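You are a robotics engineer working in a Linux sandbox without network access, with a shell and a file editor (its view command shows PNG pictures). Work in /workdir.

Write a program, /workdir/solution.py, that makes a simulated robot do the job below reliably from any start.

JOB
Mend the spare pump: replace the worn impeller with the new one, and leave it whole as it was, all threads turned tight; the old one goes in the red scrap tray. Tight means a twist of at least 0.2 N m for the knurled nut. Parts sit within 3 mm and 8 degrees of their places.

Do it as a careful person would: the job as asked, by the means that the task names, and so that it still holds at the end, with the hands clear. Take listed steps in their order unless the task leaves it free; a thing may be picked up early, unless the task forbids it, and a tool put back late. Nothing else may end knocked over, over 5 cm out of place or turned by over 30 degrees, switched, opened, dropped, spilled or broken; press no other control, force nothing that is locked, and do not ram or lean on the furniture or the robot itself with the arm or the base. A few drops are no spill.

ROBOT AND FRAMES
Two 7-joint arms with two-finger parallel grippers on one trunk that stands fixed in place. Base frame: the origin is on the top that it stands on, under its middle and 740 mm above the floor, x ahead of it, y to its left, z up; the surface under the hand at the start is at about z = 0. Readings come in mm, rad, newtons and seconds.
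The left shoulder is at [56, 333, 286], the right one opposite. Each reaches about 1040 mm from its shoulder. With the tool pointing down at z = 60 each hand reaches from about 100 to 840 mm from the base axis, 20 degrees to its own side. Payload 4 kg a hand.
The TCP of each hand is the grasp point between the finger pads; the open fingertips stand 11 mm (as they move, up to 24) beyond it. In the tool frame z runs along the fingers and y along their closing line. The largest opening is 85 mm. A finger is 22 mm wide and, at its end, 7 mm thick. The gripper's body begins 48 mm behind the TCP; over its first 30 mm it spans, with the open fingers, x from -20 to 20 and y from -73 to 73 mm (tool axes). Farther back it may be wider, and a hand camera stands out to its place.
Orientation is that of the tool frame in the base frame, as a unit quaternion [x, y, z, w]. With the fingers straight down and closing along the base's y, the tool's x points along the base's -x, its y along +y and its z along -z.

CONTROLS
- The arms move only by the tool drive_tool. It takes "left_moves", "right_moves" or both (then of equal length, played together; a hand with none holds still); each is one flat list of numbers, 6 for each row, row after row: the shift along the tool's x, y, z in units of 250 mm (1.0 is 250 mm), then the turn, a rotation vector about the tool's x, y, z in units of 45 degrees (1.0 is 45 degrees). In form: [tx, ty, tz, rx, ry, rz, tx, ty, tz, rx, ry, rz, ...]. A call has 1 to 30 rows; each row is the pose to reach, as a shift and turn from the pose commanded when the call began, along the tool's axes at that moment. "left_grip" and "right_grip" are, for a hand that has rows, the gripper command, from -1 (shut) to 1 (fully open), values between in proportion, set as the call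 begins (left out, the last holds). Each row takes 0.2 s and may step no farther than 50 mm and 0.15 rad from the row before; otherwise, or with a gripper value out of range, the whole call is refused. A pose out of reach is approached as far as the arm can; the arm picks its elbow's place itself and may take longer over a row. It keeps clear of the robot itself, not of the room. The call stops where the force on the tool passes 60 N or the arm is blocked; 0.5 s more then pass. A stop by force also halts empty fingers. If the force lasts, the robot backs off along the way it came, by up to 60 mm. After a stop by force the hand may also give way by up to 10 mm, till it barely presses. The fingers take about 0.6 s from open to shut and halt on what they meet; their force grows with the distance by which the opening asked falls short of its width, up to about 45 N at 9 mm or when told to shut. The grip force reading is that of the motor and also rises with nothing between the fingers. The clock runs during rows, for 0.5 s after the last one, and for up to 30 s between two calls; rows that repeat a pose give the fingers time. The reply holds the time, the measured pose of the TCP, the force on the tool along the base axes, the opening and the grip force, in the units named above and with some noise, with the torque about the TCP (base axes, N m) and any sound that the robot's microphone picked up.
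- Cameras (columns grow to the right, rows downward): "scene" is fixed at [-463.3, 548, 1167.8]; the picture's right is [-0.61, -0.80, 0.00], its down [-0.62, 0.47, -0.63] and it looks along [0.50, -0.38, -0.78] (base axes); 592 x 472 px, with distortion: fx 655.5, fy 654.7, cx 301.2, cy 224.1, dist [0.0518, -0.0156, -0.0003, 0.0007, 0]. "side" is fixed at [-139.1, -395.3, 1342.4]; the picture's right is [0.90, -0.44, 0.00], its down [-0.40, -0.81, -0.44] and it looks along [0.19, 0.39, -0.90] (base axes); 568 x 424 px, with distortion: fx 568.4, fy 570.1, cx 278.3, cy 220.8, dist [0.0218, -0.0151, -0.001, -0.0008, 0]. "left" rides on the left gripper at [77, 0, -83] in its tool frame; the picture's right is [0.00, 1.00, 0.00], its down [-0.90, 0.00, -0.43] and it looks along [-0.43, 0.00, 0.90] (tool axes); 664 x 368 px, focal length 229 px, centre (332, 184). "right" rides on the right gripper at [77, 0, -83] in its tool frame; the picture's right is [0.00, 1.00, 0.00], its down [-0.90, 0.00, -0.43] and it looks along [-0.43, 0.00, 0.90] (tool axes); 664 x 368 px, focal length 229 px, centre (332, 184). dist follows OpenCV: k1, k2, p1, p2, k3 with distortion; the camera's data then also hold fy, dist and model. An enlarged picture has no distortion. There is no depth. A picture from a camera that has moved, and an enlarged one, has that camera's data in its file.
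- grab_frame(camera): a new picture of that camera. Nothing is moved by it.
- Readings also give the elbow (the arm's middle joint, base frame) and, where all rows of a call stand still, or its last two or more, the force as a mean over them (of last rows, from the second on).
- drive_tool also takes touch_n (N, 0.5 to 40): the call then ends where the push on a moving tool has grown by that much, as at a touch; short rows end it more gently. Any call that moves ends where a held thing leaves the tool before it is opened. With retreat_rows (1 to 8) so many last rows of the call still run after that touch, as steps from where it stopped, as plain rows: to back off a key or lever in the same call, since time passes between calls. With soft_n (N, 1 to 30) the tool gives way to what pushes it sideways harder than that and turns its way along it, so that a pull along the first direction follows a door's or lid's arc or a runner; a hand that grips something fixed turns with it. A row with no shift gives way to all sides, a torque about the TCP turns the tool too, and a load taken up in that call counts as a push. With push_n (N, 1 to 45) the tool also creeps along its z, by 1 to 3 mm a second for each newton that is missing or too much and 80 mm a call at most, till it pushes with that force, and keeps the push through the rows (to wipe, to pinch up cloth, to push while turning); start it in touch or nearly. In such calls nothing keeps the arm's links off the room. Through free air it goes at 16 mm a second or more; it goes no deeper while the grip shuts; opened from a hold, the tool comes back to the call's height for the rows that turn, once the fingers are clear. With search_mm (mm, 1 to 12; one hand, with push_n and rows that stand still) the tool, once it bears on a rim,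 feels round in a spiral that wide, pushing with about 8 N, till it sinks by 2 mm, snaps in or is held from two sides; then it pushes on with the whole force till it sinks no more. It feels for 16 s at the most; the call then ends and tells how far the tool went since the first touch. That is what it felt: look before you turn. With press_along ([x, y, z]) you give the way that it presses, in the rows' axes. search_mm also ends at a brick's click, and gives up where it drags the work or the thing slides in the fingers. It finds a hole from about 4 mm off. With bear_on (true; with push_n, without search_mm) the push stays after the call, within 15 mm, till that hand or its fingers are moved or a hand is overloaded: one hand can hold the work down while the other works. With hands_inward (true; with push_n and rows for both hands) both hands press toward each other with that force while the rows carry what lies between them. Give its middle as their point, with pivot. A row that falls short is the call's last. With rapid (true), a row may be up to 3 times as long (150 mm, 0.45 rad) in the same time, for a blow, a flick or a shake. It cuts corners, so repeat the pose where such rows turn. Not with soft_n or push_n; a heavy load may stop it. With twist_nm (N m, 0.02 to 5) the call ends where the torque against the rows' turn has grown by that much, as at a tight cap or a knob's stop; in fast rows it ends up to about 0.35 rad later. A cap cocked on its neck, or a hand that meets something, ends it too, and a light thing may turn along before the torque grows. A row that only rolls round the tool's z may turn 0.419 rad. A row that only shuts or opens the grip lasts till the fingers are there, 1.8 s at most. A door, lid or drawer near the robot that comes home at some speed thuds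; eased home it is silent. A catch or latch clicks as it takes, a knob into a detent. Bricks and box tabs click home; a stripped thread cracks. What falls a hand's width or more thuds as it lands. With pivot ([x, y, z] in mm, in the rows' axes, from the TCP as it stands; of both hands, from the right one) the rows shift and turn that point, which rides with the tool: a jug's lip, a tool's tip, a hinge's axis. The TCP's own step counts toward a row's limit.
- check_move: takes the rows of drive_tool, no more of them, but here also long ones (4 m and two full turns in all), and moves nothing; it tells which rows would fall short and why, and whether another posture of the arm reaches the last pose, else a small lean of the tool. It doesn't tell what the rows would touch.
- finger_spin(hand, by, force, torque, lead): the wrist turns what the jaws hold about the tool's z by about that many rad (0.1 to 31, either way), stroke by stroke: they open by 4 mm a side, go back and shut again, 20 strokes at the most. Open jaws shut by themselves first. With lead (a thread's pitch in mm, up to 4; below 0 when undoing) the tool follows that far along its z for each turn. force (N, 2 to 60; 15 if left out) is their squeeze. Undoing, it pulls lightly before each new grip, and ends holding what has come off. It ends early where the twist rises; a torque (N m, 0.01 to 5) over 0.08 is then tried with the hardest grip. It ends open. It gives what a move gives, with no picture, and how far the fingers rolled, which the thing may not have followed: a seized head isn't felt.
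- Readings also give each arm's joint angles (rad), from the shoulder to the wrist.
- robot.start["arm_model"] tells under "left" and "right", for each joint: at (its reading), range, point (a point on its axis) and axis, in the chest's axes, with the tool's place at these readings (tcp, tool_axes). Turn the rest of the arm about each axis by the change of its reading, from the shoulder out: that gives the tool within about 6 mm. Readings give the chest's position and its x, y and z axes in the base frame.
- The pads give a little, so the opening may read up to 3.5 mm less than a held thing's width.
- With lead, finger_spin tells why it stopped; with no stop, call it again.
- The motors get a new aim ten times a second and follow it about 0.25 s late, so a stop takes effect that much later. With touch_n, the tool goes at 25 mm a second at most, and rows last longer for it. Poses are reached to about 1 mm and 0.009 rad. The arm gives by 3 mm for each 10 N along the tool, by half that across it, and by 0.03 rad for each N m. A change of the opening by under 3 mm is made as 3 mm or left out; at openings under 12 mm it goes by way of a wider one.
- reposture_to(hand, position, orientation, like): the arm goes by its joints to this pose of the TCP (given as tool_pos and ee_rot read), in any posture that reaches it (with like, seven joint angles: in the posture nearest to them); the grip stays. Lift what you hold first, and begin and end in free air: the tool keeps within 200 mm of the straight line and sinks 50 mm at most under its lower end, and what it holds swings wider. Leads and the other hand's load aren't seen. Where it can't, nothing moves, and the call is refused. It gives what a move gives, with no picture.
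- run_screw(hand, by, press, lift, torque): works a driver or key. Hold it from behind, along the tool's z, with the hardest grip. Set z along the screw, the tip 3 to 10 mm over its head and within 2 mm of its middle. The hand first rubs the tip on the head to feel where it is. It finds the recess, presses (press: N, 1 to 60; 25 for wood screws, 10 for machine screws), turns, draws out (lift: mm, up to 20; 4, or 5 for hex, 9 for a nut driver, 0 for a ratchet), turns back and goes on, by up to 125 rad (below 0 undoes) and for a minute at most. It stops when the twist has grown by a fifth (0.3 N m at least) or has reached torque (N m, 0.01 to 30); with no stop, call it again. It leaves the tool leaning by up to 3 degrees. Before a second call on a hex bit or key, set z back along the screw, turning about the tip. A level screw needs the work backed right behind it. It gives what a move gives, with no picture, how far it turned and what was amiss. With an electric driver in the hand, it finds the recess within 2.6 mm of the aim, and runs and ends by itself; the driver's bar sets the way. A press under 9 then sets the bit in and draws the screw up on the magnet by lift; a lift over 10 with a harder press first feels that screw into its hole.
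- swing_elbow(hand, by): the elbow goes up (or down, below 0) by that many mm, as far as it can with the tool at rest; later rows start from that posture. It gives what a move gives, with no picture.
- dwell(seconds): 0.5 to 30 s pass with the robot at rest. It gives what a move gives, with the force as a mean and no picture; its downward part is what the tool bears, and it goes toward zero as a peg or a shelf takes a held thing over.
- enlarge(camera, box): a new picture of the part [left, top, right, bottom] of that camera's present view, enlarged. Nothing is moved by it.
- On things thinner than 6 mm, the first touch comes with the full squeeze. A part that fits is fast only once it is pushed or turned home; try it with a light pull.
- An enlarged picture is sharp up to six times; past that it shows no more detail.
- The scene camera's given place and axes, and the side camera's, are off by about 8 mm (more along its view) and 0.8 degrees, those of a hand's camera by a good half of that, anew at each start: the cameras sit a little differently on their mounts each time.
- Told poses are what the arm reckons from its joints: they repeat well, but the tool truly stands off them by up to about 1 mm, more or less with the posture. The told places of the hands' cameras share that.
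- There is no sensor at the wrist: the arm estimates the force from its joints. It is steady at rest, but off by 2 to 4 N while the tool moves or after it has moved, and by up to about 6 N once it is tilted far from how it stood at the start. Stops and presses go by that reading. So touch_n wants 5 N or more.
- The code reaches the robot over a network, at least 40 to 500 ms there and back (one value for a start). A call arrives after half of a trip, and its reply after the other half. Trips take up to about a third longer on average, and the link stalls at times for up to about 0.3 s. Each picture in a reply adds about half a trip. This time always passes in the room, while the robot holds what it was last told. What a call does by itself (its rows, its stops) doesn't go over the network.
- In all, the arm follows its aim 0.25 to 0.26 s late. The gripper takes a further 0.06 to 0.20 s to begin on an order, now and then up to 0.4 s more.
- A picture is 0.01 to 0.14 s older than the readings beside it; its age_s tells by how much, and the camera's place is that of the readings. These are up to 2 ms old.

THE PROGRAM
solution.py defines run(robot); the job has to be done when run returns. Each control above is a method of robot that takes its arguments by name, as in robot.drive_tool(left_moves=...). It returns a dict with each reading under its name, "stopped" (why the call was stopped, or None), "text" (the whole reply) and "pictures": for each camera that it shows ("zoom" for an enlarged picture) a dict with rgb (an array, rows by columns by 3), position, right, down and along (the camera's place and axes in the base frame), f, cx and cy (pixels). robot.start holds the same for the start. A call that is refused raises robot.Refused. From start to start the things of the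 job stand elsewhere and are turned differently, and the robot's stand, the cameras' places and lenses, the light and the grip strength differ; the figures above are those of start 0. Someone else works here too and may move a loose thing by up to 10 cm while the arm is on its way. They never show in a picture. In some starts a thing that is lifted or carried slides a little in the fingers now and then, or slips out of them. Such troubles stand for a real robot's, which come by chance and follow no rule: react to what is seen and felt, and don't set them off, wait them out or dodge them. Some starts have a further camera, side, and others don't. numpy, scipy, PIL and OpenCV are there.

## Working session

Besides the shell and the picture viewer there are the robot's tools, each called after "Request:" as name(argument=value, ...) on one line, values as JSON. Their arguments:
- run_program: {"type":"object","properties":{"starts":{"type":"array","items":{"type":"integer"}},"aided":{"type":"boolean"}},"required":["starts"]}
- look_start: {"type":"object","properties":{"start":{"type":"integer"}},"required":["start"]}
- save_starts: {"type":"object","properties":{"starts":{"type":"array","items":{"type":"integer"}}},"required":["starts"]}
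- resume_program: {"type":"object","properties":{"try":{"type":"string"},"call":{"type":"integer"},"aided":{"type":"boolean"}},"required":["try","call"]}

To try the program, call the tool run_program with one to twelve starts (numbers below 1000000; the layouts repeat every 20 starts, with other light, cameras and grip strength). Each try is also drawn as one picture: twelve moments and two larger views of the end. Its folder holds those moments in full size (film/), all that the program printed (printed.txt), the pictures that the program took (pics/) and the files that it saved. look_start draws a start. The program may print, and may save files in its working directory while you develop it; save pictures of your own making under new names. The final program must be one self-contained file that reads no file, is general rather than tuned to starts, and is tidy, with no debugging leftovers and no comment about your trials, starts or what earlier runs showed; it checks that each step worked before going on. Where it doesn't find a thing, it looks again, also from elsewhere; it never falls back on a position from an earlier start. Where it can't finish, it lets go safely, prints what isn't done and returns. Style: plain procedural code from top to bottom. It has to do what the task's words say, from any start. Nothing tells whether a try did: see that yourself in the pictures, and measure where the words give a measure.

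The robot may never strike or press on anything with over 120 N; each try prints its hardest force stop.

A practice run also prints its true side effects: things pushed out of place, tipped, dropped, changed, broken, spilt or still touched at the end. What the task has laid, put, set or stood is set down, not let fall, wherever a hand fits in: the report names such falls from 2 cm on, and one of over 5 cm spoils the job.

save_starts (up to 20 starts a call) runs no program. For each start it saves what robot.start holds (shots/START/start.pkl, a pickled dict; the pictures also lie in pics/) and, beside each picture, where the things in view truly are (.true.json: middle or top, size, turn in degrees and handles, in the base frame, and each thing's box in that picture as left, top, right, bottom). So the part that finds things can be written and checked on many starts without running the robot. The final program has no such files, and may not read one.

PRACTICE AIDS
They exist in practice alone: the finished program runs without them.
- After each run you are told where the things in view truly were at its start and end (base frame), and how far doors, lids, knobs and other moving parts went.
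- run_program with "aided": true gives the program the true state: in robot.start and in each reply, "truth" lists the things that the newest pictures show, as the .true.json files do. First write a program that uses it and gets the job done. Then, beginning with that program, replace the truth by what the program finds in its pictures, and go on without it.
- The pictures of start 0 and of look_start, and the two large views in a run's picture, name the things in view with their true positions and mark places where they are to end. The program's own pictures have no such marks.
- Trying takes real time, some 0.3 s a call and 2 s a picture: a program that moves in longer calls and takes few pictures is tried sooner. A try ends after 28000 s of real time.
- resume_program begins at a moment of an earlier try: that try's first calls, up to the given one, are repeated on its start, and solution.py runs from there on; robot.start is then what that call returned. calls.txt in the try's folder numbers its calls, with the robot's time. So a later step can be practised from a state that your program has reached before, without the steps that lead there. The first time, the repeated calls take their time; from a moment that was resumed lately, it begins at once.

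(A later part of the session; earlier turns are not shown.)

```bash
cd /workdir; dev/L 051_start194 590 725 230
```

```text
 590 1188.2 . r repos -> [ 164.6 -511.7 469.6] y119.9 F [ 1.5 3.2 -0.2] T-0.16 w38.4 
 591 1190.7 . l repos -> [252.4 470.1 303.8] y-131.1 F [0.8 1.1 0.0] T-0.11 w31.7 
 592 1193.5 . l repos -> [339.4 428.0 137.5] y-135.1 F [-0.4 0.6 0.2] T-0.04 w31.7 
 594 1195.0 . l - {'left_grip': -0.11} -> [339.4 428.2 137.8] y-135.1 F [-0.4 0.6 0.3] T-0.04 w37.7 
 595 1195.0 fit nut guess [340.1 427.9 0.0 -36.6] -> [340.3 427.6 0.0 -36.6] score 0.59 err [1.3 0.6 0.0 0.0] tilt 0
 596 1200.7 . l drive [ 0.0 0.4 111.0 0.0] {'touch_n': 10} -> [339.7 427.1 27.1] y-135.1 F [-0.3 -0.2 -0.1] T-0.02 w37.7 
 597 1200.7 fit nut guess [340.3 427.6 0.0 -36.6] -> [339.9 427.7 0.0 -36.6] score 0.62 err [0.9 0.7 0.0 0.0] tilt 0
 598 1202.0 . l drive [ 0.6 -0.3 0.1 0.0] {'touch_n': 10} -> [340.8 428.0 27.2] y-135.1 F [ 0.2 -0.2 -0.8] T0.06 w37.7 
 599 1203.0 . l drive [-0.8 -0.4 0.2 0.0] {'touch_n': 10} -> [339.3 427.9 27.0] y-135.1 F [-0.1 1.3 -0.3] T0.03 w37.7 
 600 1204.0 . l drive [ 0.3 0.6 -0.0 0.0] {'touch_n': 10} -> [339.7 427.8 26.9] y-135.1 F [-0.3 0.9 -0.4] T0.04 w37.7 
 601 1205.3 . l - {'left_grip': -1.0} -> [340.4 427.2 26.7] y-135.1 F [ 0.7 -0.3 0.9] T-0.01 w25.7 
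 602 1206.9 . l drive [ 0.0 0.0 -20.0 0.0] {'touch_n': 18} -> [340.7 427.6 47.1] y-135.1 F [-0.6 -0.9 -1.3] T-0.05 w25.7 
 602 1206.9 < grip True
 602 1206.9 < pick_up left
 602 1206.9 > insert left knurled nut
 603 1208.3 . l drive [ 0.0 0.0 -91.0 0.0] -> [340.2 427.0 138.1] y-135.1 F [ 0.5 1.9 -0.5] T-0.07 w25.7 
 604 1210.5 . l repos -> [305.7 286.5 137.9] y-173.0 F [ 0.1 0.2 -0.9] T-0.06 w25.7 
 605 1212.8 . l repos -> [271.9 144.8 137.8] y147.2 F [-0.9 0.4 -0.6] T0.02 w25.2 
 606 1214.7 . l repos -> [237.6 3.5 138.4] y118.5 F [ 0.2 0.5 -0.9] T-0.02 w24.7 
 607 1214.7 > look_at_load left
 608 1214.7 fit nut guess [238.2 3.8 111.7 -143.1] -> [238.6 4.1 113.9 -143.1] score 0.68 z err [0.6 0.1 0.9 0.0] tilt 0
 608 1214.7 fit nut guess [238.2 3.8 106.7 -143.1] -> [236.3 8.7 107.9 -143.1] score 0.58 z err [-1.7 4.7 -5.1 0.0] tilt 0
 608 1214.7 fit nut guess [238.2 3.8 101.7 -143.1] -> [236.4 8.6 108.0 -143.1] score 0.57 z err [-1.6 4.6 -5.0 0.0] tilt 0
 608 1214.7 fit nut guess [238.2 3.8 111.7 -143.1] -> [237.8 5.9 111.7 -143.1] score 0.56 err [-0.2 1.9 -1.3 0.0] tilt 0
 608 1214.7 offset [2.0 -1.3 -26.7 98.4]
 609 1217.8 . l drive [ 2.0 1.3 34.3 0.0] {'touch_n': 10} -> [237.6 2.0 103.5] y118.6 F [-0.3 0.4 0.6] T-0.08 w24.7 
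 609 1217.8 > look_at_load left
 610 1217.8 fit nut guess [237.8 4.4 76.8 -143.0] -> [238.4 2.2 79.8 -143.0] score 0.71 z err [1.4 0.2 0.8 0.0] tilt 0
 610 1217.8 fit nut guess [237.8 4.4 71.8 -143.0] -> [235.9 7.1 73.4 -143.0] score 0.65 z err [-1.1 5.1 -5.6 0.0] tilt 0
 610 1217.8 fit nut guess [237.8 4.4 66.8 -143.0] -> [235.9 7.1 73.4 -143.0] score 0.64 z err [-1.1 5.1 -5.6 0.0] tilt 0
 610 1217.8 fit nut guess [237.8 4.4 76.8 -143.0] -> [237.0 4.6 76.8 -143.0] score 0.60 err [0.0 2.6 -2.2 0.0] tilt 0
 610 1217.8 offset [2.6 -0.7 -26.7 98.4]
 611 1219.3 . l drive [ 1.0 -0.2 5.8 0.0] {'touch_n': 10} -> [238.0 0.7 97.5] y118.6 F [-0.6 -1.1 -1.1] T0.00 w24.7 
 612 1220.3 . l drive [-0.3 -0.5 -0.2 0.0] {'touch_n': 10} -> [238.0 0.9 98.0] y118.6 F [-0.7 -1.0 -1.1] T-0.02 w24.7 
 613 1221.3 . l drive [-0.2 -0.4 0.3 0.0] {'touch_n': 10} -> [239.0 1.7 97.8] y118.6 F [-0.6 -0.1 0.2] T-0.04 w24.7 
 614 1222.2 . l drive [0.1 0.9 0.1 0.0] {'touch_n': 10} -> [238.3 1.0 97.8] y118.6 F [ 0.1 0.2 -1.0] T-0.10 w24.7 
 614 1222.2 > lower left [237.7 3.8 62.0 0.0] 70
 615 1223.2 . l drive [0.0 0.0 1.0 0.0] {'touch_n': 10} -> [238.2 1.0 96.0] y118.6 F [-0.8 0.4 -0.8] T-0.01 w24.7 
 616 1224.7 . l drive [ 0.0 0.0 13.0 0.0] {'touch_n': 6} -> [238.3 0.8 93.6] y118.6 F [0.6 0.5 0.8] T0.00 w24.7 STOP4 touch
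 616 1224.7 > look_at_load left
 617 1224.7 fit nut guess [237.7 3.4 66.9 -143.0] -> [239.4 1.4 69.9 -143.0] score 0.72 z err [1.4 0.4 0.9 0.0] tilt 0
 617 1224.7 fit nut guess [237.7 3.4 61.9 -143.0] -> [236.9 6.4 63.2 -143.0] score 0.67 z err [-1.1 5.4 -5.8 0.0] tilt 0
 617 1224.7 fit nut guess [237.7 3.4 56.9 -143.0] -> [236.9 6.2 63.4 -143.0] score 0.65 z err [-1.1 5.2 -5.6 0.0] tilt 0
 617 1224.7 fit nut guess [237.7 3.4 66.9 -143.0] -> [238.1 3.8 66.9 -143.0] score 0.62 err [0.1 2.8 -2.1 0.0] tilt 0
 617 1224.7 offset [2.7 -1.2 -26.7 98.4]
 617 1224.7 < lower 66.90003635541483
 618 1231.6 . l - {'push_n': 10, 'search_mm': 4} -> [236.9 3.0 86.8] y118.6 F [-1.3 -0.7 1.1] T-0.10 w24.7 stopped in row 3 (left hand): it sank and bears again, or is held from two sides
 618 1231.6 < insert True
 619 1232.8 . l - {'left_grip': -0.11} -> [236.8 3.0 86.8] y118.6 F [-1.8 -0.3 0.8] T-0.11 w37.9 
 620 1234.0 . l drive [ 0.1 -0.1 -51.2 -0.0] -> [237.1 3.1 138.4] y118.6 F [0.0 0.6 0.3] T-0.01 w37.9 
 621 1234.0 fit nut guess [236.7 6.0 60.1 -143.0] -> [234.9 8.6 52.0 -143.0] score 0.47 z err [-2.1 5.6 -10.0 0.0] tilt 0
 621 1234.0 > pick_up knurled nut [237.7 3.8 56.0 0.0]
 621 1234.0 > grip left knurled nut 0.0
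 622 1235.4 . l repos -> [237.0 6.1 137.9] y118.6 F [-0.3 -1.2 -0.1] T-0.06 w37.9 
 624 1236.6 . l - {'left_grip': -0.11} -> [236.9 6.0 137.8] y118.6 F [-0.4 -1.5 0.0] T-0.06 w37.9 
 625 1236.6 fit nut guess [236.7 6.0 60.1 -143.0] -> [236.8 5.1 60.1 -143.0] score 0.41 err [-0.2 2.1 -1.9 0.0] tilt 0
 626 1239.8 . l drive [ 0.9 0.3 50.9 0.0] {'touch_n': 10} -> [236.9 5.8 86.9] y118.6 F [-0.5 1.5 0.6] T-0.10 w37.9 
 627 1239.8 fit nut guess [236.8 5.1 60.1 -143.0] -> [237.1 5.4 60.1 -143.0] score 0.48 err [0.1 2.4 -1.9 0.0] tilt 0
 628 1241.7 . l - {'left_grip': -1.0} -> [236.2 5.1 87.2] y118.5 F [-2.1 -1.4 0.9] T-0.13 w24.7 
 628 1241.7 < grip True
 628 1241.7 < pick_up left
 628 1241.7 > insert left knurled nut
 629 1242.9 . l drive [ 0.0 0.0 -50.9 0.0] -> [235.3 5.8 84.5] y118.6 F [ 0.5 -1.4 -3.6] T-0.06 w24.7 STOP2 force on the tool passed its limit at 74 N (the readings are from after the {'stops so far': '1, the hardest at 74 N'}
 630 1244.5 . l repos -> [237.7 3.9 138.2] y118.6 F [-0.4 0.2 -0.1] T-0.09 w24.7 {'stops so far': '1, the hardest at 74 N'}
 631 1244.5 > look_at_load left
 632 1244.5 fit nut guess [238.6 4.2 111.1 -142.9] -> [239.9 1.7 115.6 -142.9] score 0.65 z err [0.9 0.7 0.6 0.0] tilt 1
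 632 1244.5 fit nut guess [238.6 4.2 106.1 -142.9] -> [237.3 6.9 108.8 -142.9] score 0.57 z err [-1.7 5.9 -6.2 0.0] tilt 1
 632 1244.5 fit nut guess [238.6 4.2 101.1 -142.9] -> [237.5 5.9 110.3 -142.9] score 0.57 z err [-1.5 4.9 -4.7 0.0] tilt 1
 632 1244.5 fit nut guess [238.6 4.2 111.1 -142.9] -> [238.4 5.1 111.1 -142.9] score 0.51 err [-0.6 4.1 -3.9 0.0] tilt 1
 632 1244.5 offset [0.7 -1.2 -27.1 98.5]
 633 1247.5 . l drive [ 0.7 1.2 33.9 0.0] {'touch_n': 10} -> [237.1 2.8 103.4] y118.6 F [-0.9 0.1 -0.4] T-0.08 w24.7 {'stops so far': '1, the hardest at 74 N'}
 633 1247.5 > look_at_load left
 634 1247.5 fit nut guess [237.8 4.0 76.3 -142.9] -> [236.8 6.3 74.8 -142.9] score 0.61 z err [-2.2 6.3 -6.2 0.0] tilt 1
 634 1247.5 fit nut guess [237.8 4.0 71.3 -142.9] -> [236.8 6.3 74.8 -142.9] score 0.62 z err [-2.2 6.3 -6.2 0.0] tilt 1
 634 1247.5 fit nut guess [237.8 4.0 66.3 -142.9] -> [234.8 8.8 71.3 -142.9] score 0.46 z err [-4.2 8.8 -9.7 0.0] tilt 1
 634 1247.5 fit nut guess [237.8 4.0 76.3 -142.9] -> [237.3 5.3 76.3 -142.9] score 0.57 err [-1.7 5.3 -4.7 0.0] tilt 1
 634 1247.5 offset [2.1 -1.4 -27.1 98.5]
 635 1248.9 . l drive [1.4 0.4 5.3 0.0] {'touch_n': 10} -> [237.0 1.2 98.5] y118.6 F [-0.1 0.3 0.7] T-0.02 w24.7 {'stops so far': '1, the hardest at 74 N'}
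 636 1249.9 . l drive [ 0.1 -0.5 0.4 0.0] {'touch_n': 10} -> [237.0 1.3 98.8] y118.6 F [0.2 0.4 0.6] T-0.01 w24.7 {'stops so far': '1, the hardest at 74 N'}
 637 1250.9 . l drive [ 0.2 -0.5 0.7 0.0] {'touch_n': 10} -> [238.6 1.3 97.3] y118.6 F [-1.1 0.8 1.0] T0.04 w24.7 {'stops so far': '1, the hardest at 74 N'}
 638 1251.9 . l drive [-0.6 1.0 -0.8 0.0] {'touch_n': 10} -> [237.2 1.3 98.5] y118.6 F [ 0.2 0.1 -1.0] T-0.03 w24.7 {'stops so far': '1, the hardest at 74 N'}
 638 1251.9 > lower left [237.7 3.8 62.0 0.0] 70
 639 1252.9 . l drive [0.0 0.0 1.0 0.0] {'touch_n': 10} -> [237.0 1.0 97.1] y118.6 F [-0.6 -0.6 -1.5] T0.01 w24.7 {'stops so far': '1, the hardest at 74 N'}
 640 1254.7 . l drive [ 0.0 0.0 13.0 0.0] {'touch_n': 6} -> [236.7 1.4 91.6] y118.6 F [ 0.4 -0.1 0.4] T-0.04 w24.7 STOP5 touch
 640 1254.7 > look_at_load left
 641 1254.7 fit nut guess [236.9 3.9 64.5 -142.9] -> [238.8 -0.5 69.3 -142.9] score 0.70 z err [0.8 0.5 0.3 0.0] tilt 1
 641 1254.7 fit nut guess [236.9 3.9 59.5 -142.9] -> [236.3 4.4 62.9 -142.9] score 0.59 z err [-1.7 5.4 -6.1 0.0] tilt 1
 641 1254.7 fit nut guess [236.9 3.9 54.5 -142.9] -> [234.3 7.2 59.0 -142.9] score 0.44 z err [-3.7 8.2 -10.0 0.0] tilt 1
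 641 1254.7 fit nut guess [236.9 3.9 64.5 -142.9] -> [237.2 2.8 64.5 -142.9] score 0.61 err [-0.8 3.8 -4.5 0.0] tilt 1
 641 1254.7 offset [1.0 -1.1 -27.1 98.5]
 641 1254.7 < lower 64.50005292805676
 642 1261.2 . l - {'push_n': 10, 'search_mm': 4} -> [235.5 5.9 84.4] y118.6 F [0.2 0.0 0.2] T-0.04 w24.7 stopped in row 3 (left hand): it sank and bears again, or is held from two sides
 642 1261.2 < insert True
 643 1262.7 . l - {'left_grip': -0.11} -> [235.5 5.9 84.4] y118.6 F [ 0.0 0.9 -0.4] T-0.06 w37.7 {'stops so far': '1, the hardest at 74 N'}
 644 1263.8 . l drive [ -0.2 -0.1 -53.6 0.0] -> [235.5 6.2 138.6] y118.6 F [-0.5 -0.4 -0.9] T-0.11 w37.9 {'stops so far': '1, the hardest at 74 N'}
 645 1263.8 fit nut guess [236.0 7.3 57.3 -142.9] -> [236.5 6.4 56.1 -142.9] score 0.48 z err [-0.5 3.4 -5.9 0.0] tilt 0
 645 1263.8 > pick_up knurled nut [237.7 3.8 56.0 0.0]
 645 1263.8 > grip left knurled nut 0.0
 646 1265.3 . l repos -> [236.1 7.2 137.8] y118.6 F [-1.7 0.5 -0.1] T-0.06 w37.9 {'stops so far': '1, the hardest at 74 N'}
 648 1266.5 . l - {'left_grip': -0.11} -> [236.0 7.2 137.9] y118.6 F [-1.5 0.4 -0.4] T-0.06 w37.9 {'stops so far': '1, the hardest at 74 N'}
 649 1266.5 fit nut guess [236.0 7.3 57.3 -142.9] -> [236.7 5.9 57.3 -142.9] score 0.42 err [-0.3 2.9 -4.7 0.0] tilt 0
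 650 1269.8 . l drive [ 1.5 0.1 53.7 0.0] {'touch_n': 10} -> [236.7 6.4 84.0] y118.6 F [-0.2 0.0 0.7] T-0.06 w37.7 {'stops so far': '1, the hardest at 74 N'}
 651 1269.8 fit nut guess [236.7 5.9 57.3 -142.9] -> [235.9 7.6 57.3 -142.9] score 0.43 err [-1.1 4.6 -4.7 0.0] tilt 0
 652 1271.3 . l drive [-1.4 0.1 -0.3 0.0] {'touch_n': 10} -> [236.0 6.6 84.4] y118.6 F [-1.6 -1.1 0.5] T-0.01 w37.7 {'stops so far': '1, the hardest at 74 N'}
 653 1272.3 . l drive [-0.9 -0.4 0.1 0.0] {'touch_n': 10} -> [236.0 8.0 84.2] y118.6 F [ 0.1 -0.3 -0.1] T-0.03 w37.9 {'stops so far': '1, the hardest at 74 N'}
 654 1273.8 . l - {'left_grip': -1.0} -> [234.4 7.4 84.7] y118.5 F [-2.0 -1.9 0.6] T-0.07 w24.7 {'stops so far': '1, the hardest at 74 N'}
 654 1273.8 < grip True
 654 1273.8 < pick_up left
 654 1273.8 > insert left knurled nut
 655 1275.0 . l drive [ 0.0 0.0 -53.7 0.0] -> [236.0 8.1 138.8] y118.7 F [-0.9 -0.3 -1.0] T0.00 w25.2 {'stops so far': '1, the hardest at 74 N'}
 656 1276.0 . l repos -> [237.8 4.1 138.2] y118.7 F [-0.1 0.1 -1.8] T-0.01 w25.2 {'stops so far': '1, the hardest at 74 N'}
 657 1276.0 > look_at_load left
 658 1276.0 fit nut guess [239.3 4.3 110.8 -142.8] -> [241.8 -0.8 109.0 -142.8] score 0.67 z err [0.8 1.2 -0.0 0.0] tilt 2
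 658 1276.0 fit nut guess [239.3 4.3 105.8 -142.8] -> [241.8 -0.7 108.9 -142.8] score 0.66 z err [0.8 1.3 -0.1 0.0] tilt 2
 658 1276.0 fit nut guess [239.3 4.3 100.8 -142.8] -> [239.6 3.5 102.3 -142.8] score 0.57 z err [-1.4 5.5 -6.7 0.0] tilt 2
 658 1276.0 fit nut guess [239.3 4.3 104.4 -142.8] -> [240.1 2.5 104.4 -142.8] score 0.51 err [-0.9 4.5 -4.6 0.0] tilt 2
 658 1276.0 offset [-2.6 -1.2 -33.8 98.6]
 659 1278.7 . l drive [-2.6 1.2 27.2 0.0] {'touch_n': 10} -> [235.5 5.6 110.7] y118.7 F [-0.2 0.3 -0.1] T0.07 w25.2 {'stops so far': '1, the hardest at 74 N'}
 659 1278.7 > look_at_load left
 660 1278.7 fit nut guess [237.8 4.0 76.9 -142.8] -> [237.0 4.3 76.7 -142.8] score 0.55 z err [-2.0 4.3 -5.3 0.0] tilt 2
 660 1278.7 fit nut guess [237.8 4.0 71.9 -142.8] -> [236.1 5.6 74.1 -142.8] score 0.63 z err [-2.9 5.6 -7.9 0.0] tilt 2
 660 1278.7 fit nut guess [237.8 4.0 66.9 -142.8] -> [235.0 7.8 71.3 -142.8] score 0.43 z err [-4.0 7.8 -10.7 0.0] tilt 2
 660 1278.7 fit nut guess [237.8 4.0 76.9 -142.8] -> [237.1 4.2 76.9 -142.8] score 0.55 err [-1.9 4.2 -5.1 0.0] tilt 2
 660 1278.7 offset [-1.9 -0.7 -33.8 98.6]
 661 1280.2 . l drive [ 0.7 -0.4 5.9 0.0] {'touch_n': 10} -> [235.8 5.0 104.7] y118.7 F [ 0.9 -0.4 0.0] T-0.08 w25.2 {'stops so far': '1, the hardest at 74 N'}
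 661 1280.2 > lower left [237.7 3.8 62.0 0.0] 70
 662 1281.2 . l drive [0.0 0.0 1.0 0.0] {'touch_n': 10} -> [235.7 5.1 103.5] y118.7 F [ 0.1 -0.1 0.4] T0.02 w25.2 {'stops so far': '1, the hardest at 74 N'}
 663 1283.2 . l drive [ 0.0 0.0 13.0 0.0] {'touch_n': 6} -> [235.9 4.8 97.8] y118.7 F [-0.2 1.6 1.4] T-0.19 w25.2 STOP6 touch
 663 1283.2 < lower 63.98135528730336
 663 1283.2 < insert True
 664 1284.6 . l - {'left_grip': -0.11} -> [235.9 4.8 97.8] y118.7 F [0.1 1.3 1.0] T-0.19 w37.9 {'stops so far': '1, the hardest at 74 N'}
 665 1285.5 . l drive [ -0.2 -0.1 -40.2 0.0] -> [235.6 5.3 138.2] y118.6 F [ 1.2 0.7 -0.2] T-0.13 w37.9 {'stops so far': '1, the hardest at 74 N'}
 666 1285.5 fit nut guess [237.5 3.4 64.0 -142.8] -> [241.1 -1.7 64.4 -142.8] score 0.28 z err [-7.9 1.3 66.4 0.0] tilt 46
 666 1285.5 > pick_up knurled nut [237.7 3.8 56.0 0.0]
 666 1285.5 > grip left knurled nut 0.0
 667 1287.0 . l repos -> [237.3 3.7 138.1] y118.7 F [ 0.4 1.3 -0.1] T-0.14 w37.9 {'stops so far': '1, the hardest at 74 N'}
 669 1288.3 . l - {'left_grip': -0.11} -> [237.3 3.6 138.2] y118.7 F [ 0.1 1.2 -0.3] T-0.15 w37.9 {'stops so far': '1, the hardest at 74 N'}
 670 1288.3 fit nut guess [237.5 3.4 64.0 -142.8] -> [241.0 -2.1 64.0 -142.8] score 0.30 err [-8.0 0.9 66.0 0.0] tilt 46
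 670 1288.3 < grip False
 670 1288.3 > grip left knurled nut 0.0
 671 1292.3 . l repos -> [237.0 3.2 137.6] y67.2 F [ 0.1 1.0 -0.6] T-0.05 w37.9 {'stops so far': '1, the hardest at 74 N'}
 673 1293.5 . l - {'left_grip': -0.11} -> [236.9 3.2 137.6] y67.2 F [-0.1 1.1 -0.5] T-0.04 w37.9 {'stops so far': '1, the hardest at 74 N'}
 674 1293.5 fit nut guess [237.5 3.4 64.0 -142.8] -> [235.1 -1.9 64.0 -142.8] score 0.32 err [-13.9 1.1 66.0 0.0] tilt 46
 674 1293.5 < grip False
 674 1293.5 > grip left knurled nut 0.0
 675 1300.0 . l repos -> [237.7 3.5 138.5] y169.9 F [-0.3 0.0 -0.4] T-0.05 w37.9 {'stops so far': '1, the hardest at 74 N'}
 677 1301.3 . l - {'left_grip': -0.11} -> [237.6 3.5 138.4] y169.8 F [-0.3 0.2 -0.3] T-0.06 w37.9 {'stops so far': '1, the hardest at 74 N'}
 678 1301.3 fit nut guess [237.5 3.4 64.0 -142.8] -> [220.9 -8.1 64.0 -142.8] score 0.26 err [-28.1 -5.1 66.0 0.0] tilt 46
 678 1301.3 ! grip Lost('the knurled nut is not where it was')
 678 1301.3 ! pick_up Lost('the knurled nut is not where it was')
 678 1301.3 > recover knurled nut 
 679 1302.7 . l - {'left_grip': -0.11} -> [237.6 3.5 138.4] y169.8 F [-0.3 0.2 -0.3] T-0.05 w37.9 {'stops so far': '1, the hardest at 74 N'}
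 679 1302.7 > locate knurled nut
 680 1306.3 . l repos -> [261.3 -40.8 345.2] y118.4 F [-1.0 -0.4 0.4] T-0.02 w37.9 {'stops so far': '1, the hardest at 74 N'}
 683 1313.8 . l repos -> [263.7 46.0 345.0] y-121.1 F [ 0.7 -0.4 -0.3] T-0.03 w37.9 {'stops so far': '1, the hardest at 74 N'}
 686 1327.0 . l repos -> [187.7 5.3 345.3] y-1.8 F [0.3 0.2 0.8] T-0.10 w37.9 {'stops so far': '1, the hardest at 74 N'}
 688 1327.0 inspect knurled nut [237.5 3.4] 1 -> 0.38 0.7 [249.5 -3.3 -0.0 -91.1] true [249.0 -3.0 -2.0 97.0] 46 6s
 689 1339.8 . l repos -> [273.8 -47.0 138.4] y119.5 F [-0.1 -0.6 -0.1] T-0.11 w37.9 {'stops so far': '1, the hardest at 74 N'}
 691 1342.9 . l repos -> [274.4 -46.5 345.8] y119.5 F [-1.1 -0.7 1.0] T-0.08 w37.9 {'stops so far': '1, the hardest at 74 N'}
 692 1349.7 . l repos -> [274.5 39.7 344.8] y-120.1 F [-0.7 0.2 0.8] T-0.11 w37.9 {'stops so far': '1, the hardest at 74 N'}
 693 1352.6 . l repos -> [274.3 40.0 137.9] y-120.1 F [1.1 0.7 0.1] T-0.02 w37.9 {'stops so far': '1, the hardest at 74 N'}
 695 1365.2 . l repos -> [199.0 -2.5 137.5] y-0.9 F [ 0.4 -1.2 -0.8] T0.00 w37.9 {'stops so far': '1, the hardest at 74 N'}
 696 1365.2 inspect knurled nut [249.5 -3.3] 3 -> 0.50 0.7 [249.4 -3.3 4.0 -90.4] true [249.0 -3.0 -2.0 97.0] 46 3s
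 697 1375.3 . l repos -> [234.5 6.1 344.8] y118.4 F [-0.2 -0.4 -0.6] T-0.18 w37.9 {'stops so far': '1, the hardest at 74 N'}
 700 1382.8 . l repos -> [236.4 93.2 345.4] y-121.4 F [ 0.5 -0.8 0.3] T-0.15 w37.9 {'stops so far': '1, the hardest at 74 N'}
 703 1395.9 . l repos -> [161.2 52.3 344.8] y-1.7 F [ 0.5 0.1 -0.2] T0.06 w37.9 {'stops so far': '1, the hardest at 74 N'}
 705 1395.9 inspect knurled nut [210.8 50.6] 18 -> 0.45 0.7 [249.4 -3.1 4.0 -91.7] true [249.0 -3.0 -2.0 97.0] 46 27s
 706 1429.7 . l repos -> [274.0 -47.1 140.0] y119.7 F [ 0.4 -0.4 0.3] T-0.10 w37.9 {'stops so far': '1, the hardest at 74 N'}
 708 1436.6 . l repos -> [274.4 40.3 140.2] y-120.3 F [ 0.0 -0.6 0.6] T-0.04 w37.9 {'stops so far': '1, the hardest at 74 N'}
 710 1449.4 . l repos -> [199.8 -2.2 139.7] y-0.5 F [-0.7 0.1 0.1] T-0.06 w37.9 {'stops so far': '1, the hardest at 74 N'}
 711 1449.4 inspect knurled nut [249.4 -3.1] 5 -> 0.48 0.7 [249.8 -2.9 6.0 -92.6] true [249.0 -3.0 -2.0 97.0] 46 5s
 711 1449.4 > turn_up knurled nut
 711 1449.4 > free_place knurled nut 
 712 1462.0 . l repos -> [212.1 -88.0 345.2] y110.0 F [-1.0 0.7 0.0] T-0.06 w37.9 {'stops so far': '1, the hardest at 74 N'}
 713 1462.0 < free_place [212.0 -88.0 0.0 0.0]
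 713 1462.0 > grip left knurled nut -0.2
 714 1464.8 . l repos -> [249.8 -6.6 137.6] y89.8 F [-0.1 -0.1 0.2] T-0.02 w37.9 {'stops so far': '1, the hardest at 74 N'}
 716 1466.0 . l - {'left_grip': -0.11} -> [249.8 -7.1 138.1] y89.8 F [-0.4 -0.2 0.4] T-0.03 w37.9 {'stops so far': '1, the hardest at 74 N'}
 717 1466.0 fit nut/0.7 guess [249.4 -3.3 4.0 -90.4] -> [249.7 -3.0 4.0 -96.9] score 0.64 err [0.7 0.0 6.0 166.1] tilt 46
 718 1470.1 . l drive [ 20.3 -0.2 102.1 0.0] {'touch_n': 10} -> [249.3 -6.5 78.0] y89.8 F [0.7 0.7 4.1] T-0.04 w38.4 STOP3 touch
 719 1471.3 . l drive [-11.8 0.2 -58.8 -0.0] -> [249.1 -7.0 138.0] y89.7 F [-1.7 1.1 -0.5] T-0.04 w37.9 {'stops so far': '1, the hardest at 74 N'}
 719 1471.3 < grip False
 720 1472.4 . l - {'left_grip': -0.11} -> [249.2 -7.3 137.3] y89.7 F [-1.4 1.0 -0.5] T-0.03 w37.9 {'stops so far': '1, the hardest at 74 N'}
 720 1472.4 > locate knurled nut
 721 1474.7 . l repos -> [274.7 -46.3 345.4] y119.6 F [0.1 0.6 0.0] T-0.08 w37.9 {'stops so far': '1, the hardest at 74 N'}
 724 1482.1 . l repos -> [274.7 40.5 344.6] y-120.3 F [ 0.9 -0.8 0.2] T-0.13 w37.9 {'stops so far': '1, the hardest at 74 N'}
```

```bash
cd /workdir; ls runs/051_start194 runs/051_start194/film | head -60; dev/L 051_start192 215 260 260
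```

```text
runs/051_start194:
calls.txt
film
film.png
fits.pkl
insp_0688.pkl
insp_0696.pkl
insp_0705.pkl
insp_0711.pkl
insp_0729.pkl
insp_0735.pkl
insp_0744.pkl
insp_0750.pkl
insp_0768.pkl
insp_0774.pkl
insp_0783.pkl
insp_0789.pkl
insp_0814.pkl
insp_0820.pkl
insp_0829.pkl
insp_0835.pkl
insp_0853.pkl
insp_0859.pkl
insp_0868.pkl
insp_0874.pkl
insp_0892.pkl
insp_0898.pkl
insp_0907.pkl
insp_0913.pkl
insp_0931.pkl
insp_0937.pkl
insp_0946.pkl
insp_0952.pkl
insp_0970.pkl
insp_0976.pkl
insp_0985.pkl
insp_0991.pkl
insp_1014.pkl
insp_1020.pkl
insp_1039.pkl
insp_1045.pkl
insp_1054.pkl
insp_1060.pkl
log.txt
pics
printed.txt
solution.py
state_0090_locate_work.pkl
state_0157_take_off.pkl
state_0223_take_off.pkl
state_0290_take_off.pkl
state_0309_take_off.pkl
state_0330_take_off.pkl
state_0353_scrap.pkl
state_0381_put_in.pkl
state_0405_put_in.pkl
state_0429_put_in.pkl
state_0452_put_in.pkl
state_0508_fasten.pkl
state_0533_put_in.pkl
 215 455.8 . r - {'right_grip': -1.0} -> [156.2 250.0 88.5] y68.8 F [ 2.5 -2.1 1.1] T-0.09 w25.6 
 216 458.7 . r drive [ 0.0 0.0 -0.5 -171.9] -> [156.2 249.3 88.9] y-119.1 F [ 1.7 -2.2 -1.0] T-0.10 w25.6 
 217 459.9 . r drive [ 0.0 -0.0 -4.0 0.0] -> [156.2 249.3 88.9] y-119.2 F [ 2.1 0.3 -8.4] T-0.06 w25.6 
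 218 460.8 . r drive [ 0.0 -0.0 0.0 -0.0] -> [156.2 249.3 88.9] y-119.1 F [ 1.8 0.1 -8.6] T-0.05 w25.3 
 219 462.2 . r - {'right_grip': -0.11} -> [156.2 249.5 89.2] y-119.0 F [ 0.2 0.4 -1.2] T-0.13 w38.4 
 220 465.2 . r drive [ 0.0 0.0 -0.0 172.1] -> [155.6 250.8 93.5] y68.7 F [ 0.5 -0.6 -1.4] T-0.08 w38.4 
 221 466.1 . r drive [ 0.7 -0.5 4.6 -0.1] {'touch_n': 10} -> [156.1 249.6 88.7] y68.8 F [-0.4 -0.6 0.6] T-0.01 w38.4 
 222 467.3 . r - {'right_grip': -1.0} -> [156.4 249.5 89.0] y68.7 F [ 0.0 -0.6 0.4] T-0.05 w25.6 
 223 470.2 . r drive [ 0.0 0.0 -0.5 -171.9] -> [156.2 249.7 89.1] y-119.0 F [ 0.7 -0.5 -0.4] T-0.13 w25.6 
 224 471.4 . r drive [-0.0 0.0 -4.0 0.0] -> [156.2 249.3 92.4] y-119.4 F [ 3.0 1.1 -3.5] T-0.17 w25.6 
 225 472.3 . r drive [ -0.0 0.0 -44.6 0.0] -> [155.3 249.5 137.3] y-119.3 F [ 0.8 -0.6 1.0] T-0.13 w25.3 
 226 472.8 . r drive [ 0.0 0.0 -0.0 57.3] -> [155.4 249.9 137.8] y-123.4 F [ 0.6 -0.3 0.7] T-0.12 w0.0 STOP1 held thing left the tool
 226 472.8 ! unscrew Lost('the knurled nut slipped out of the fingers')
 226 472.8 > recover knurled nut 
 227 474.0 . r - {'right_grip': -0.11} -> [155.3 249.8 137.7] y-123.4 F [ 0.6 -0.3 0.7] T-0.11 w38.1 
 227 474.0 > locate knurled nut
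 228 477.3 . r repos -> [159.4 278.0 344.8] y-99.2 F [ 0.5 -0.1 -0.2] T-0.09 w38.1 
 230 477.3 REFUSED reposture_to it found no way there; nothing moved {'hand': 'right', 'position': [108.71442132791412, 231.99869434782818, 345.0]}
 230 477.3 REFUSED reposture_to it found no way there; nothing moved {'hand': 'right', 'position': [108.71442132791412, 231.99869434782818, 345.0]}
 230 477.3 REFUSED reposture_to it found no way there; nothing moved {'hand': 'right', 'position': [108.71442132791412, 231.99869434782818, 345.0]}
 230 477.3 REFUSED reposture_to it found no way there; nothing moved {'hand': 'right', 'position': [108.71442132791412, 231.99869434782818, 345.0]}
 231 484.8 . r repos -> [193.7 217.9 345.0] y140.4 F [ 1.2 -0.2 0.3] T-0.09 w38.1 
 233 484.8 REFUSED reposture_to it found no way there; nothing moved {'hand': 'right', 'position': [116.64259940754732, 281.4889838284828, 345.0]}
 233 484.8 REFUSED reposture_to it found no way there; nothing moved {'hand': 'right', 'position': [116.64259940754732, 281.4889838284828, 345.0]}
 233 484.8 REFUSED reposture_to it found no way there; nothing moved {'hand': 'right', 'position': [116.64259940754732, 281.4889838284828, 345.0]}
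 233 484.8 REFUSED reposture_to it found no way there; nothing moved {'hand': 'right', 'position': [116.64259940754732, 281.4889838284828, 345.0]}
 234 489.3 . r repos -> [202.0 267.0 344.7] y-159.5 F [-0.1 -0.2 0.4] T-0.13 w38.1 
 236 489.3 inspect knurled nut [155.4 249.9] 1 -> 0.51 1.6 [96.2 272.0 -0.0 153.7] true [97.0 271.0 -5.0 155.0] 90 6s
 236 489.3 REFUSED reposture_to it found no way there; nothing moved {'hand': 'right', 'position': [99.1974523781569, 321.8709943743763, 137.999995298083]}
 236 489.3 REFUSED reposture_to it found no way there; nothing moved {'hand': 'right', 'position': [51.598586312129605, 249.35493772326151, 137.999995298083]}
 236 489.3 REFUSED reposture_to it found no way there; nothing moved {'hand': 'right', 'position': [137.76388959503527, 244.17375862305846, 137.999995298083]}
 236 489.3 REFUSED reposture_to it found no way there; nothing moved {'hand': 'right', 'position': [54.396641194763724, 299.3980756086413, 137.999995298083]}
 236 489.3 REFUSED reposture_to it found no way there; nothing moved {'hand': 'right', 'position': [140.9825706293634, 294.1916039679013, 137.999995298083]}
 236 489.3 inspect knurled nut [ 96.2 272.0] 3 -> 0.00 None None true None None 0s
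 237 499.2 . r repos -> [213.2 266.8 344.6] y-104.5 F [ 1.6 -0.6 0.4] T-0.05 w38.1 
 240 506.2 . r repos -> [161.2 236.7 344.7] y15.6 F [ 0.3 0.5 -0.8] T-0.21 w38.1 
 243 519.0 . r repos -> [244.0 214.8 344.8] y135.4 F [1.1 0.9 0.1] T-0.14 w38.1 
 245 519.0 inspect knurled nut [209.1 249.9] 18 -> 0.09 1.6 [176.9 185.3 4.0 152.2] true [237.0 203.0 56.0 0.0] 0 30s
 245 519.0 REFUSED reposture_to it found no way there; nothing moved {'hand': 'right', 'position': [90.90494798287097, 285.32852541563193, 345.0]}
 245 519.0 REFUSED reposture_to it found no way there; nothing moved {'hand': 'right', 'position': [90.90494798287097, 285.32852541563193, 345.0]}
 245 519.0 REFUSED reposture_to it found no way there; nothing moved {'hand': 'right', 'position': [90.90494798287097, 285.32852541563193, 345.0]}
 245 519.0 REFUSED reposture_to it found no way there; nothing moved {'hand': 'right', 'position': [90.90494798287097, 285.32852541563193, 345.0]}
 245 519.0 REFUSED reposture_to it found no way there; nothing moved {'hand': 'right', 'position': [44.77828088731259, 227.3536383619827, 345.0]}
 245 519.0 REFUSED reposture_to it found no way there; nothing moved {'hand': 'right', 'position': [44.77828088731259, 227.3536383619827, 345.0]}
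 245 519.0 REFUSED reposture_to it found no way there; nothing moved {'hand': 'right', 'position': [44.77828088731259, 227.3536383619827, 345.0]}
 245 519.0 REFUSED reposture_to it found no way there; nothing moved {'hand': 'right', 'position': [44.77828088731259, 227.3536383619827, 345.0]}
 246 551.5 . r repos -> [130.5 223.3 345.0] y146.9 F [ 0.6 -1.1 0.5] T-0.13 w38.1 
 248 551.5 REFUSED reposture_to it found no way there; nothing moved {'hand': 'right', 'position': [47.08201012320236, 277.4219675946331, 345.0]}
 248 551.5 REFUSED reposture_to it found no way there; nothing moved {'hand': 'right', 'position': [47.08201012320236, 277.4219675946331, 345.0]}
 248 551.5 REFUSED reposture_to it found no way there; nothing moved {'hand': 'right', 'position': [47.08201012320236, 277.4219675946331, 345.0]}
 248 551.5 REFUSED reposture_to it found no way there; nothing moved {'hand': 'right', 'position': [47.08201012320236, 277.4219675946331, 345.0]}
 248 551.5 REFUSED reposture_to it found no way there; nothing moved {'hand': 'right', 'position': [133.71513277154338, 273.0708087608506, 345.0]}
 248 551.5 REFUSED reposture_to it found no way there; nothing moved {'hand': 'right', 'position': [133.71513277154338, 273.0708087608506, 345.0]}
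 248 551.5 REFUSED reposture_to it found no way there; nothing moved {'hand': 'right', 'position': [133.71513277154338, 273.0708087608506, 345.0]}
 248 551.5 REFUSED reposture_to it found no way there; nothing moved {'hand': 'right', 'position': [133.71513277154338, 273.0708087608506, 345.0]}
 248 551.5 inspect knurled nut [ 89.2 250.4] 1 -> 0.60 0.7 [98.4 271.7 -0.0 -21.1] true [97.0 271.0 -5.0 155.0] 90 2s
 248 551.5 REFUSED reposture_to it found no way there; nothing moved {'hand': 'right', 'position': [101.57951526936165, 321.55534643888257, 137.9999997930839]}
 248 551.5 REFUSED reposture_to it found no way there; nothing moved {'hand': 'right', 'position': [53.7147647137522, 249.21451303721005, 137.9999997930839]}
 248 551.5 REFUSED reposture_to it found no way there; nothing moved {'hand': 'right', 'position': [139.86046738722797, 243.7170574806272, 137.9999997930839]}
 248 551.5 REFUSED reposture_to it found no way there; nothing moved {'hand': 'right', 'position': [56.696508253657896, 299.2470421158364, 137.9999997930839]}
 248 551.5 REFUSED reposture_to it found no way there; nothing moved {'hand': 'right', 'position': [143.26274139612696, 293.7227500776678, 137.9999997930839]}
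 248 551.5 inspect knurled nut [ 98.4 271.7] 3 -> 0.00 None None true None None 0s
 248 551.5 > turn_up knurled nut
 248 551.5 > free_place knurled nut 
 249 562.9 . r repos -> [307.7 55.6 344.7] y-122.8 F [0.0 0.7 0.0] T-0.26 w38.1 
 250 562.9 < free_place [308.0 52.0 0.0 0.0]
 250 562.9 > grip right knurled nut -0.2
 250 562.9 REFUSED reposture_to it found no way there; nothing moved {'hand': 'right', 'position': [101.91765844006618, 270.3000864757467, 138.0]}
 250 562.9 REFUSED reposture_to it found no way there; nothing moved {'hand': 'right', 'position': [100.37827924280724, 268.4450102403796, 138.0]}
 250 562.9 REFUSED reposture_to it found no way there; nothing moved {'hand': 'right', 'position': [102.02046635957929, 272.70849397524984, 138.0]}
 250 562.9 REFUSED reposture_to it found no way there; nothing moved {'hand': 'right', 'position': [100.6447746004942, 274.68800612119963, 138.0]}
 250 562.9 ! grip Barred('the right hand has no way to the knurled nut')
 250 562.9 > free_place knurled nut 
 250 562.9 < free_place [308.0 32.0 0.0 0.0]
 250 562.9 > grip right knurled nut 0.2
 250 562.9 REFUSED reposture_to it found no way there; nothing moved {'hand': 'right', 'position': [101.91765844006618, 270.3000864757467, 138.0]}
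 250 562.9 REFUSED reposture_to it found no way there; nothing moved {'hand': 'right', 'position': [100.37827924280724, 268.4450102403796, 138.0]}
 250 562.9 REFUSED reposture_to it found no way there; nothing moved {'hand': 'right', 'position': [102.02046635957929, 272.70849397524984, 138.0]}
 250 562.9 REFUSED reposture_to it found no way there; nothing moved {'hand': 'right', 'position': [98.03013748479778, 267.8998254677844, 138.0]}
 250 562.9 REFUSED reposture_to it found no way there; nothing moved {'hand': 'right', 'position': [100.6447746004942, 274.68800612119963, 138.0]}
 250 562.9 ! grip Barred('the right hand has no way to the knurled nut')
 250 562.9 ! turn_up Trouble('the knurled nut lies tipped where no hand can turn it up')
 250 562.9 ! recover Trouble('the knurled nut lies tipped where no hand can turn it up')
 250 562.9 ! take_off Trouble('the knurled nut lies tipped where no hand can turn it up')
 251 567.1 . r - {'right_grip': (0.27)} -> [307.6 55.7 344.6] y-122.8 F [0.0 0.7 0.0] T-0.26 w54.1 
 252 569.4 . r repos -> [ 173.3 -153.9 469.4] y-122.8 F [0.7 1.2 0.6] T-0.20 w54.1 
 253 575.2 . r repos -> [ 165.1 -511.5 469.3] y120.3 F [ 1.7 0.0 -0.3] T-0.11 w54.1 
```

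```bash
cd /workdir; ls runs/051_start194/pics | tail -30; ls runs/051_start194/film; ls runs/051_start192/pics | tail -12; cat dev/x_drop.py; cat dev/x_rec.py; cat dev/replay.py; cat dev/ed.py; ls dev
```

```text
969_zoom.json
969_zoom.png
971_zoom.json
971_zoom.png
972_zoom.json
972_zoom.png
974_zoom.json
974_zoom.png
976_zoom.json
976_zoom.png
978_zoom.json
978_zoom.png
980_zoom.json
980_zoom.png
984_zoom.json
984_zoom.png
989_zoom.json
989_zoom.png
990_zoom.json
990_zoom.png
992_zoom.json
992_zoom.png
993_zoom.json
993_zoom.png
996_zoom.json
996_zoom.png
997_zoom.json
997_zoom.png
999_zoom.json
999_zoom.png
00_0s.png
01_62s.png
02_164s.png
03_264s.png
04_414s.png
05_632s.png
06_966s.png
07_1191s.png
08_1508s.png
09_1881s.png
10_2480s.png
11_2929s.png
295_zoom.json
295_zoom.png
297_zoom.json
297_zoom.png
298_zoom.json
298_zoom.png
309_zoom.json
309_zoom.png
310_zoom.json
310_zoom.png
325_zoom.json
325_zoom.png
_hop, _grip = hop, grip
_X = Record(rng=None, plan=None, due=False)
def grip(job, arm, part, lean, yaws=None):
    inside = in_pump(part)
    r = _grip(job, arm, part, lean, yaws)
    if _X.rng is None:
        _X.rng = np.random.default_rng(int(abs(arm.robot.start['left_tool_pos'][0] * 10 + arm.robot.start['right_tool_pos'][1] * 1000)))
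        _X.plan = {('pump cover', bool(_X.rng.integers(2))), ('wear plate', True), ('worn impeller', True), ('new impeller', False)}
    if r and not part.shape.tilt:
        _X.due = (part.name, inside) in _X.plan; _X.plan.discard((part.name, inside))
    return r
def hop(arm, p, yaw, lean=0.0):
    if arm.load and _X.due:
        if apart(arm.p, _D.job.pump.pose) < 30 or apart(p, _D.job.pump.pose) < 30:
            _X.due = False
            far = arm.p if apart(arm.p, _D.job.pump.pose) > 30 else np.array(p[:3])
            c = np.array([*_D.job.pump.pose[:2], CARRY_Z])
            go(arm, c + (far - c) / apart(far, c) * min(_X.rng.uniform(5, 110), apart(far, c)))
            part = arm.load
            set_fingers(arm, part.shape.opening)
            _log('DROP', part.name, _fmt(arm.p), apart(arm.p, c).round())
            set_fingers(arm, 0); arm.load = part; check_load(arm)
    _hop(arm, p, yaw, lean)
def make_job(robot): return _load('/workdir/runs/031_start108/state_0326_take_off.pkl', robot)
def mend(job, to_do):
    part = job.worn; part.pose = np.array([*job.arms[0].p[:2], 0, 0]); part.place = None
    recover(job, part); scrap(job, part)
import sys, glob, json, pickle, os; sys.path.insert(0,'/workdir/dev')
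import core; from core import *
from vis import show
np.set_printoptions(precision=1, suppress=True, linewidth=200)
def attitudes(s): return [tipped(s,t) for t in s.tilts]
def rundir(r): return r if os.path.isdir(r) else glob.glob('/workdir/runs/'+r)[0]
def picture(run, n):
    d=rundir(run)
    calls=[int(l.split()[0]) for l in open(d+'/calls.txt') if l.split()[-1]=='enlarge' or 'enlarge' in l]
    files=sorted(glob.glob(d+'/pics/*_zoom.png'),key=lambda f:int(os.path.basename(f).split('_')[0]))
    calls=calls[-len(files):]
    if int(os.path.basename(d.rstrip('/')).split('_')[0])<=16: n-=sum(int(l.split()[0])<n for l in open(d+'/log.txt') if 'REFUSED' in l)
    if 'locate_work' not in open(d+'/log.txt').read(): n+=max(int(l.split()[0]) for l in open(d+'/calls.txt') if l[0].isdigit())-int(open(d+'/printed.txt').read().split('calls ')[-1].split()[0])
    n=max(c for c in calls if c<=n)
    b=files[calls.index(n)][:-4]
    j=json.load(open(b+'.json')); j['rgb']=cv2.imread(b+'.png')[...,::-1].copy()
    return j
def view_of(run, f): return make_view(picture(run,f['n']), f['mount'], f['tool'], f['opening'])
def fits(run): return pickle.load(open(rundir(run)+'/fits.pkl','rb'))
def overlay(v, shape, poses, text='', gamma=.7):
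    im=(255*(v.rgb/255.)**gamma).astype(np.uint8).copy()
    for pose,c in zip(poses,((0,255,0),(255,0,255))):
        E=placed(outline(v,shape,pose),pose)[:,:3]
        for p,ok in zip(project(v,E)-.5,visible(v,E)):
            if np.abs(p).max()<5000: cv2.circle(im,tuple(np.round(p*16).astype(int)),20 if ok else 8,c if ok else (255,0,0),-1,cv2.LINE_AA,4)
    cv2.putText(im,text,(3,16),0,.55,(0,255,255),2); return im
if __name__=='__main__':
    if os.path.exists('/workdir/view/s.png'): os.remove('/workdir/view/s.png')
    ims=[]
    for a in sys.argv[1:]:
        run,ns=a.split(':'); F=fits(run)
        for n in map(int,ns.split(',')):
            fs=[f for f in F if f['n']==n]
            if not fs:
                im=picture(run,n)['rgb']; cv2.putText(im,'%s %d'%(run,n),(3,16),0,.55,(0,255,255),2); ims.append(im); continue
            f=fs[0]; ims.append(overlay(view_of(run,f),f.get('model') or getattr(core,f['shape']),[f['pose']],'%s %d %.2f'%(run,n,f['score'])))
    show(ims,3,'/workdir/view/s.png')
import re
class Ed:
    def __init__(s,p='/workdir/dev/core.py'): s.p=p; s.s=open(p).read()
    def rep(s,a,b,n=1):
        assert s.s.count(a)>=1 and (n==0 or s.s.count(a)==n),(s.s.count(a),a)
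        s.s=s.s.replace(a,b)
    def func(s,name,new):
        m=re.search(r'^def %s\(.*?(?=^(def |# -----|class )|\Z)'%name,s.s,re.S|re.M); assert m,name
        s.s=s.s[:m.start()]+(new.strip('\n')+'\n\n\n' if new else '')+s.s[m.end():]
    def save(s): open(s.p,'w').write(s.s.rstrip('\n')+'\n')
L
base.py
brief.py
col.pkl
core.py
core_v1.py
core_v10.py
core_v11.py
core_v12.py
core_v2.py
core_v3.py
core_v4.py
core_v5.py
core_v6.py
core_v7.py
core_v8.py
core_v9.py
drops.py
dump.py
ed.py
edit1.py
edit2.py
edit3.py
edit4.py
edit5.py
edit6.py
hooks.py
kin.py
mk.sh
mounts.pkl
replay.py
scores.pkl
sheet.py
showmap.py
showmap2.py
slide3.pkl
solution_018.py
strokes.py
t_203.py
t_att.py
t_att2.py
t_best.py
t_brass.py
t_cal.py
t_col.py
t_col2.py
t_col3.py
t_dbg.py
t_find.py
t_insp.py
t_lane.py
t_map.py
t_motor.py
t_nutgeo.py
t_rect.py
t_refit.py
t_score.py
t_score2.py
t_score3.py
t_slide.py
t_slide2.py
t_slide3.py
t_tilts.py
t_top.py
t_vane.py
t_way.py
tab.py
twists.py
vis.py
x_318.py
x_caught.py
x_drop.py
x_load.py
x_many.py
x_r160.py
x_rec.py
x_survey.py
x_survey2.py
x_tight.py
x_tip.py
x_tip1.py
```

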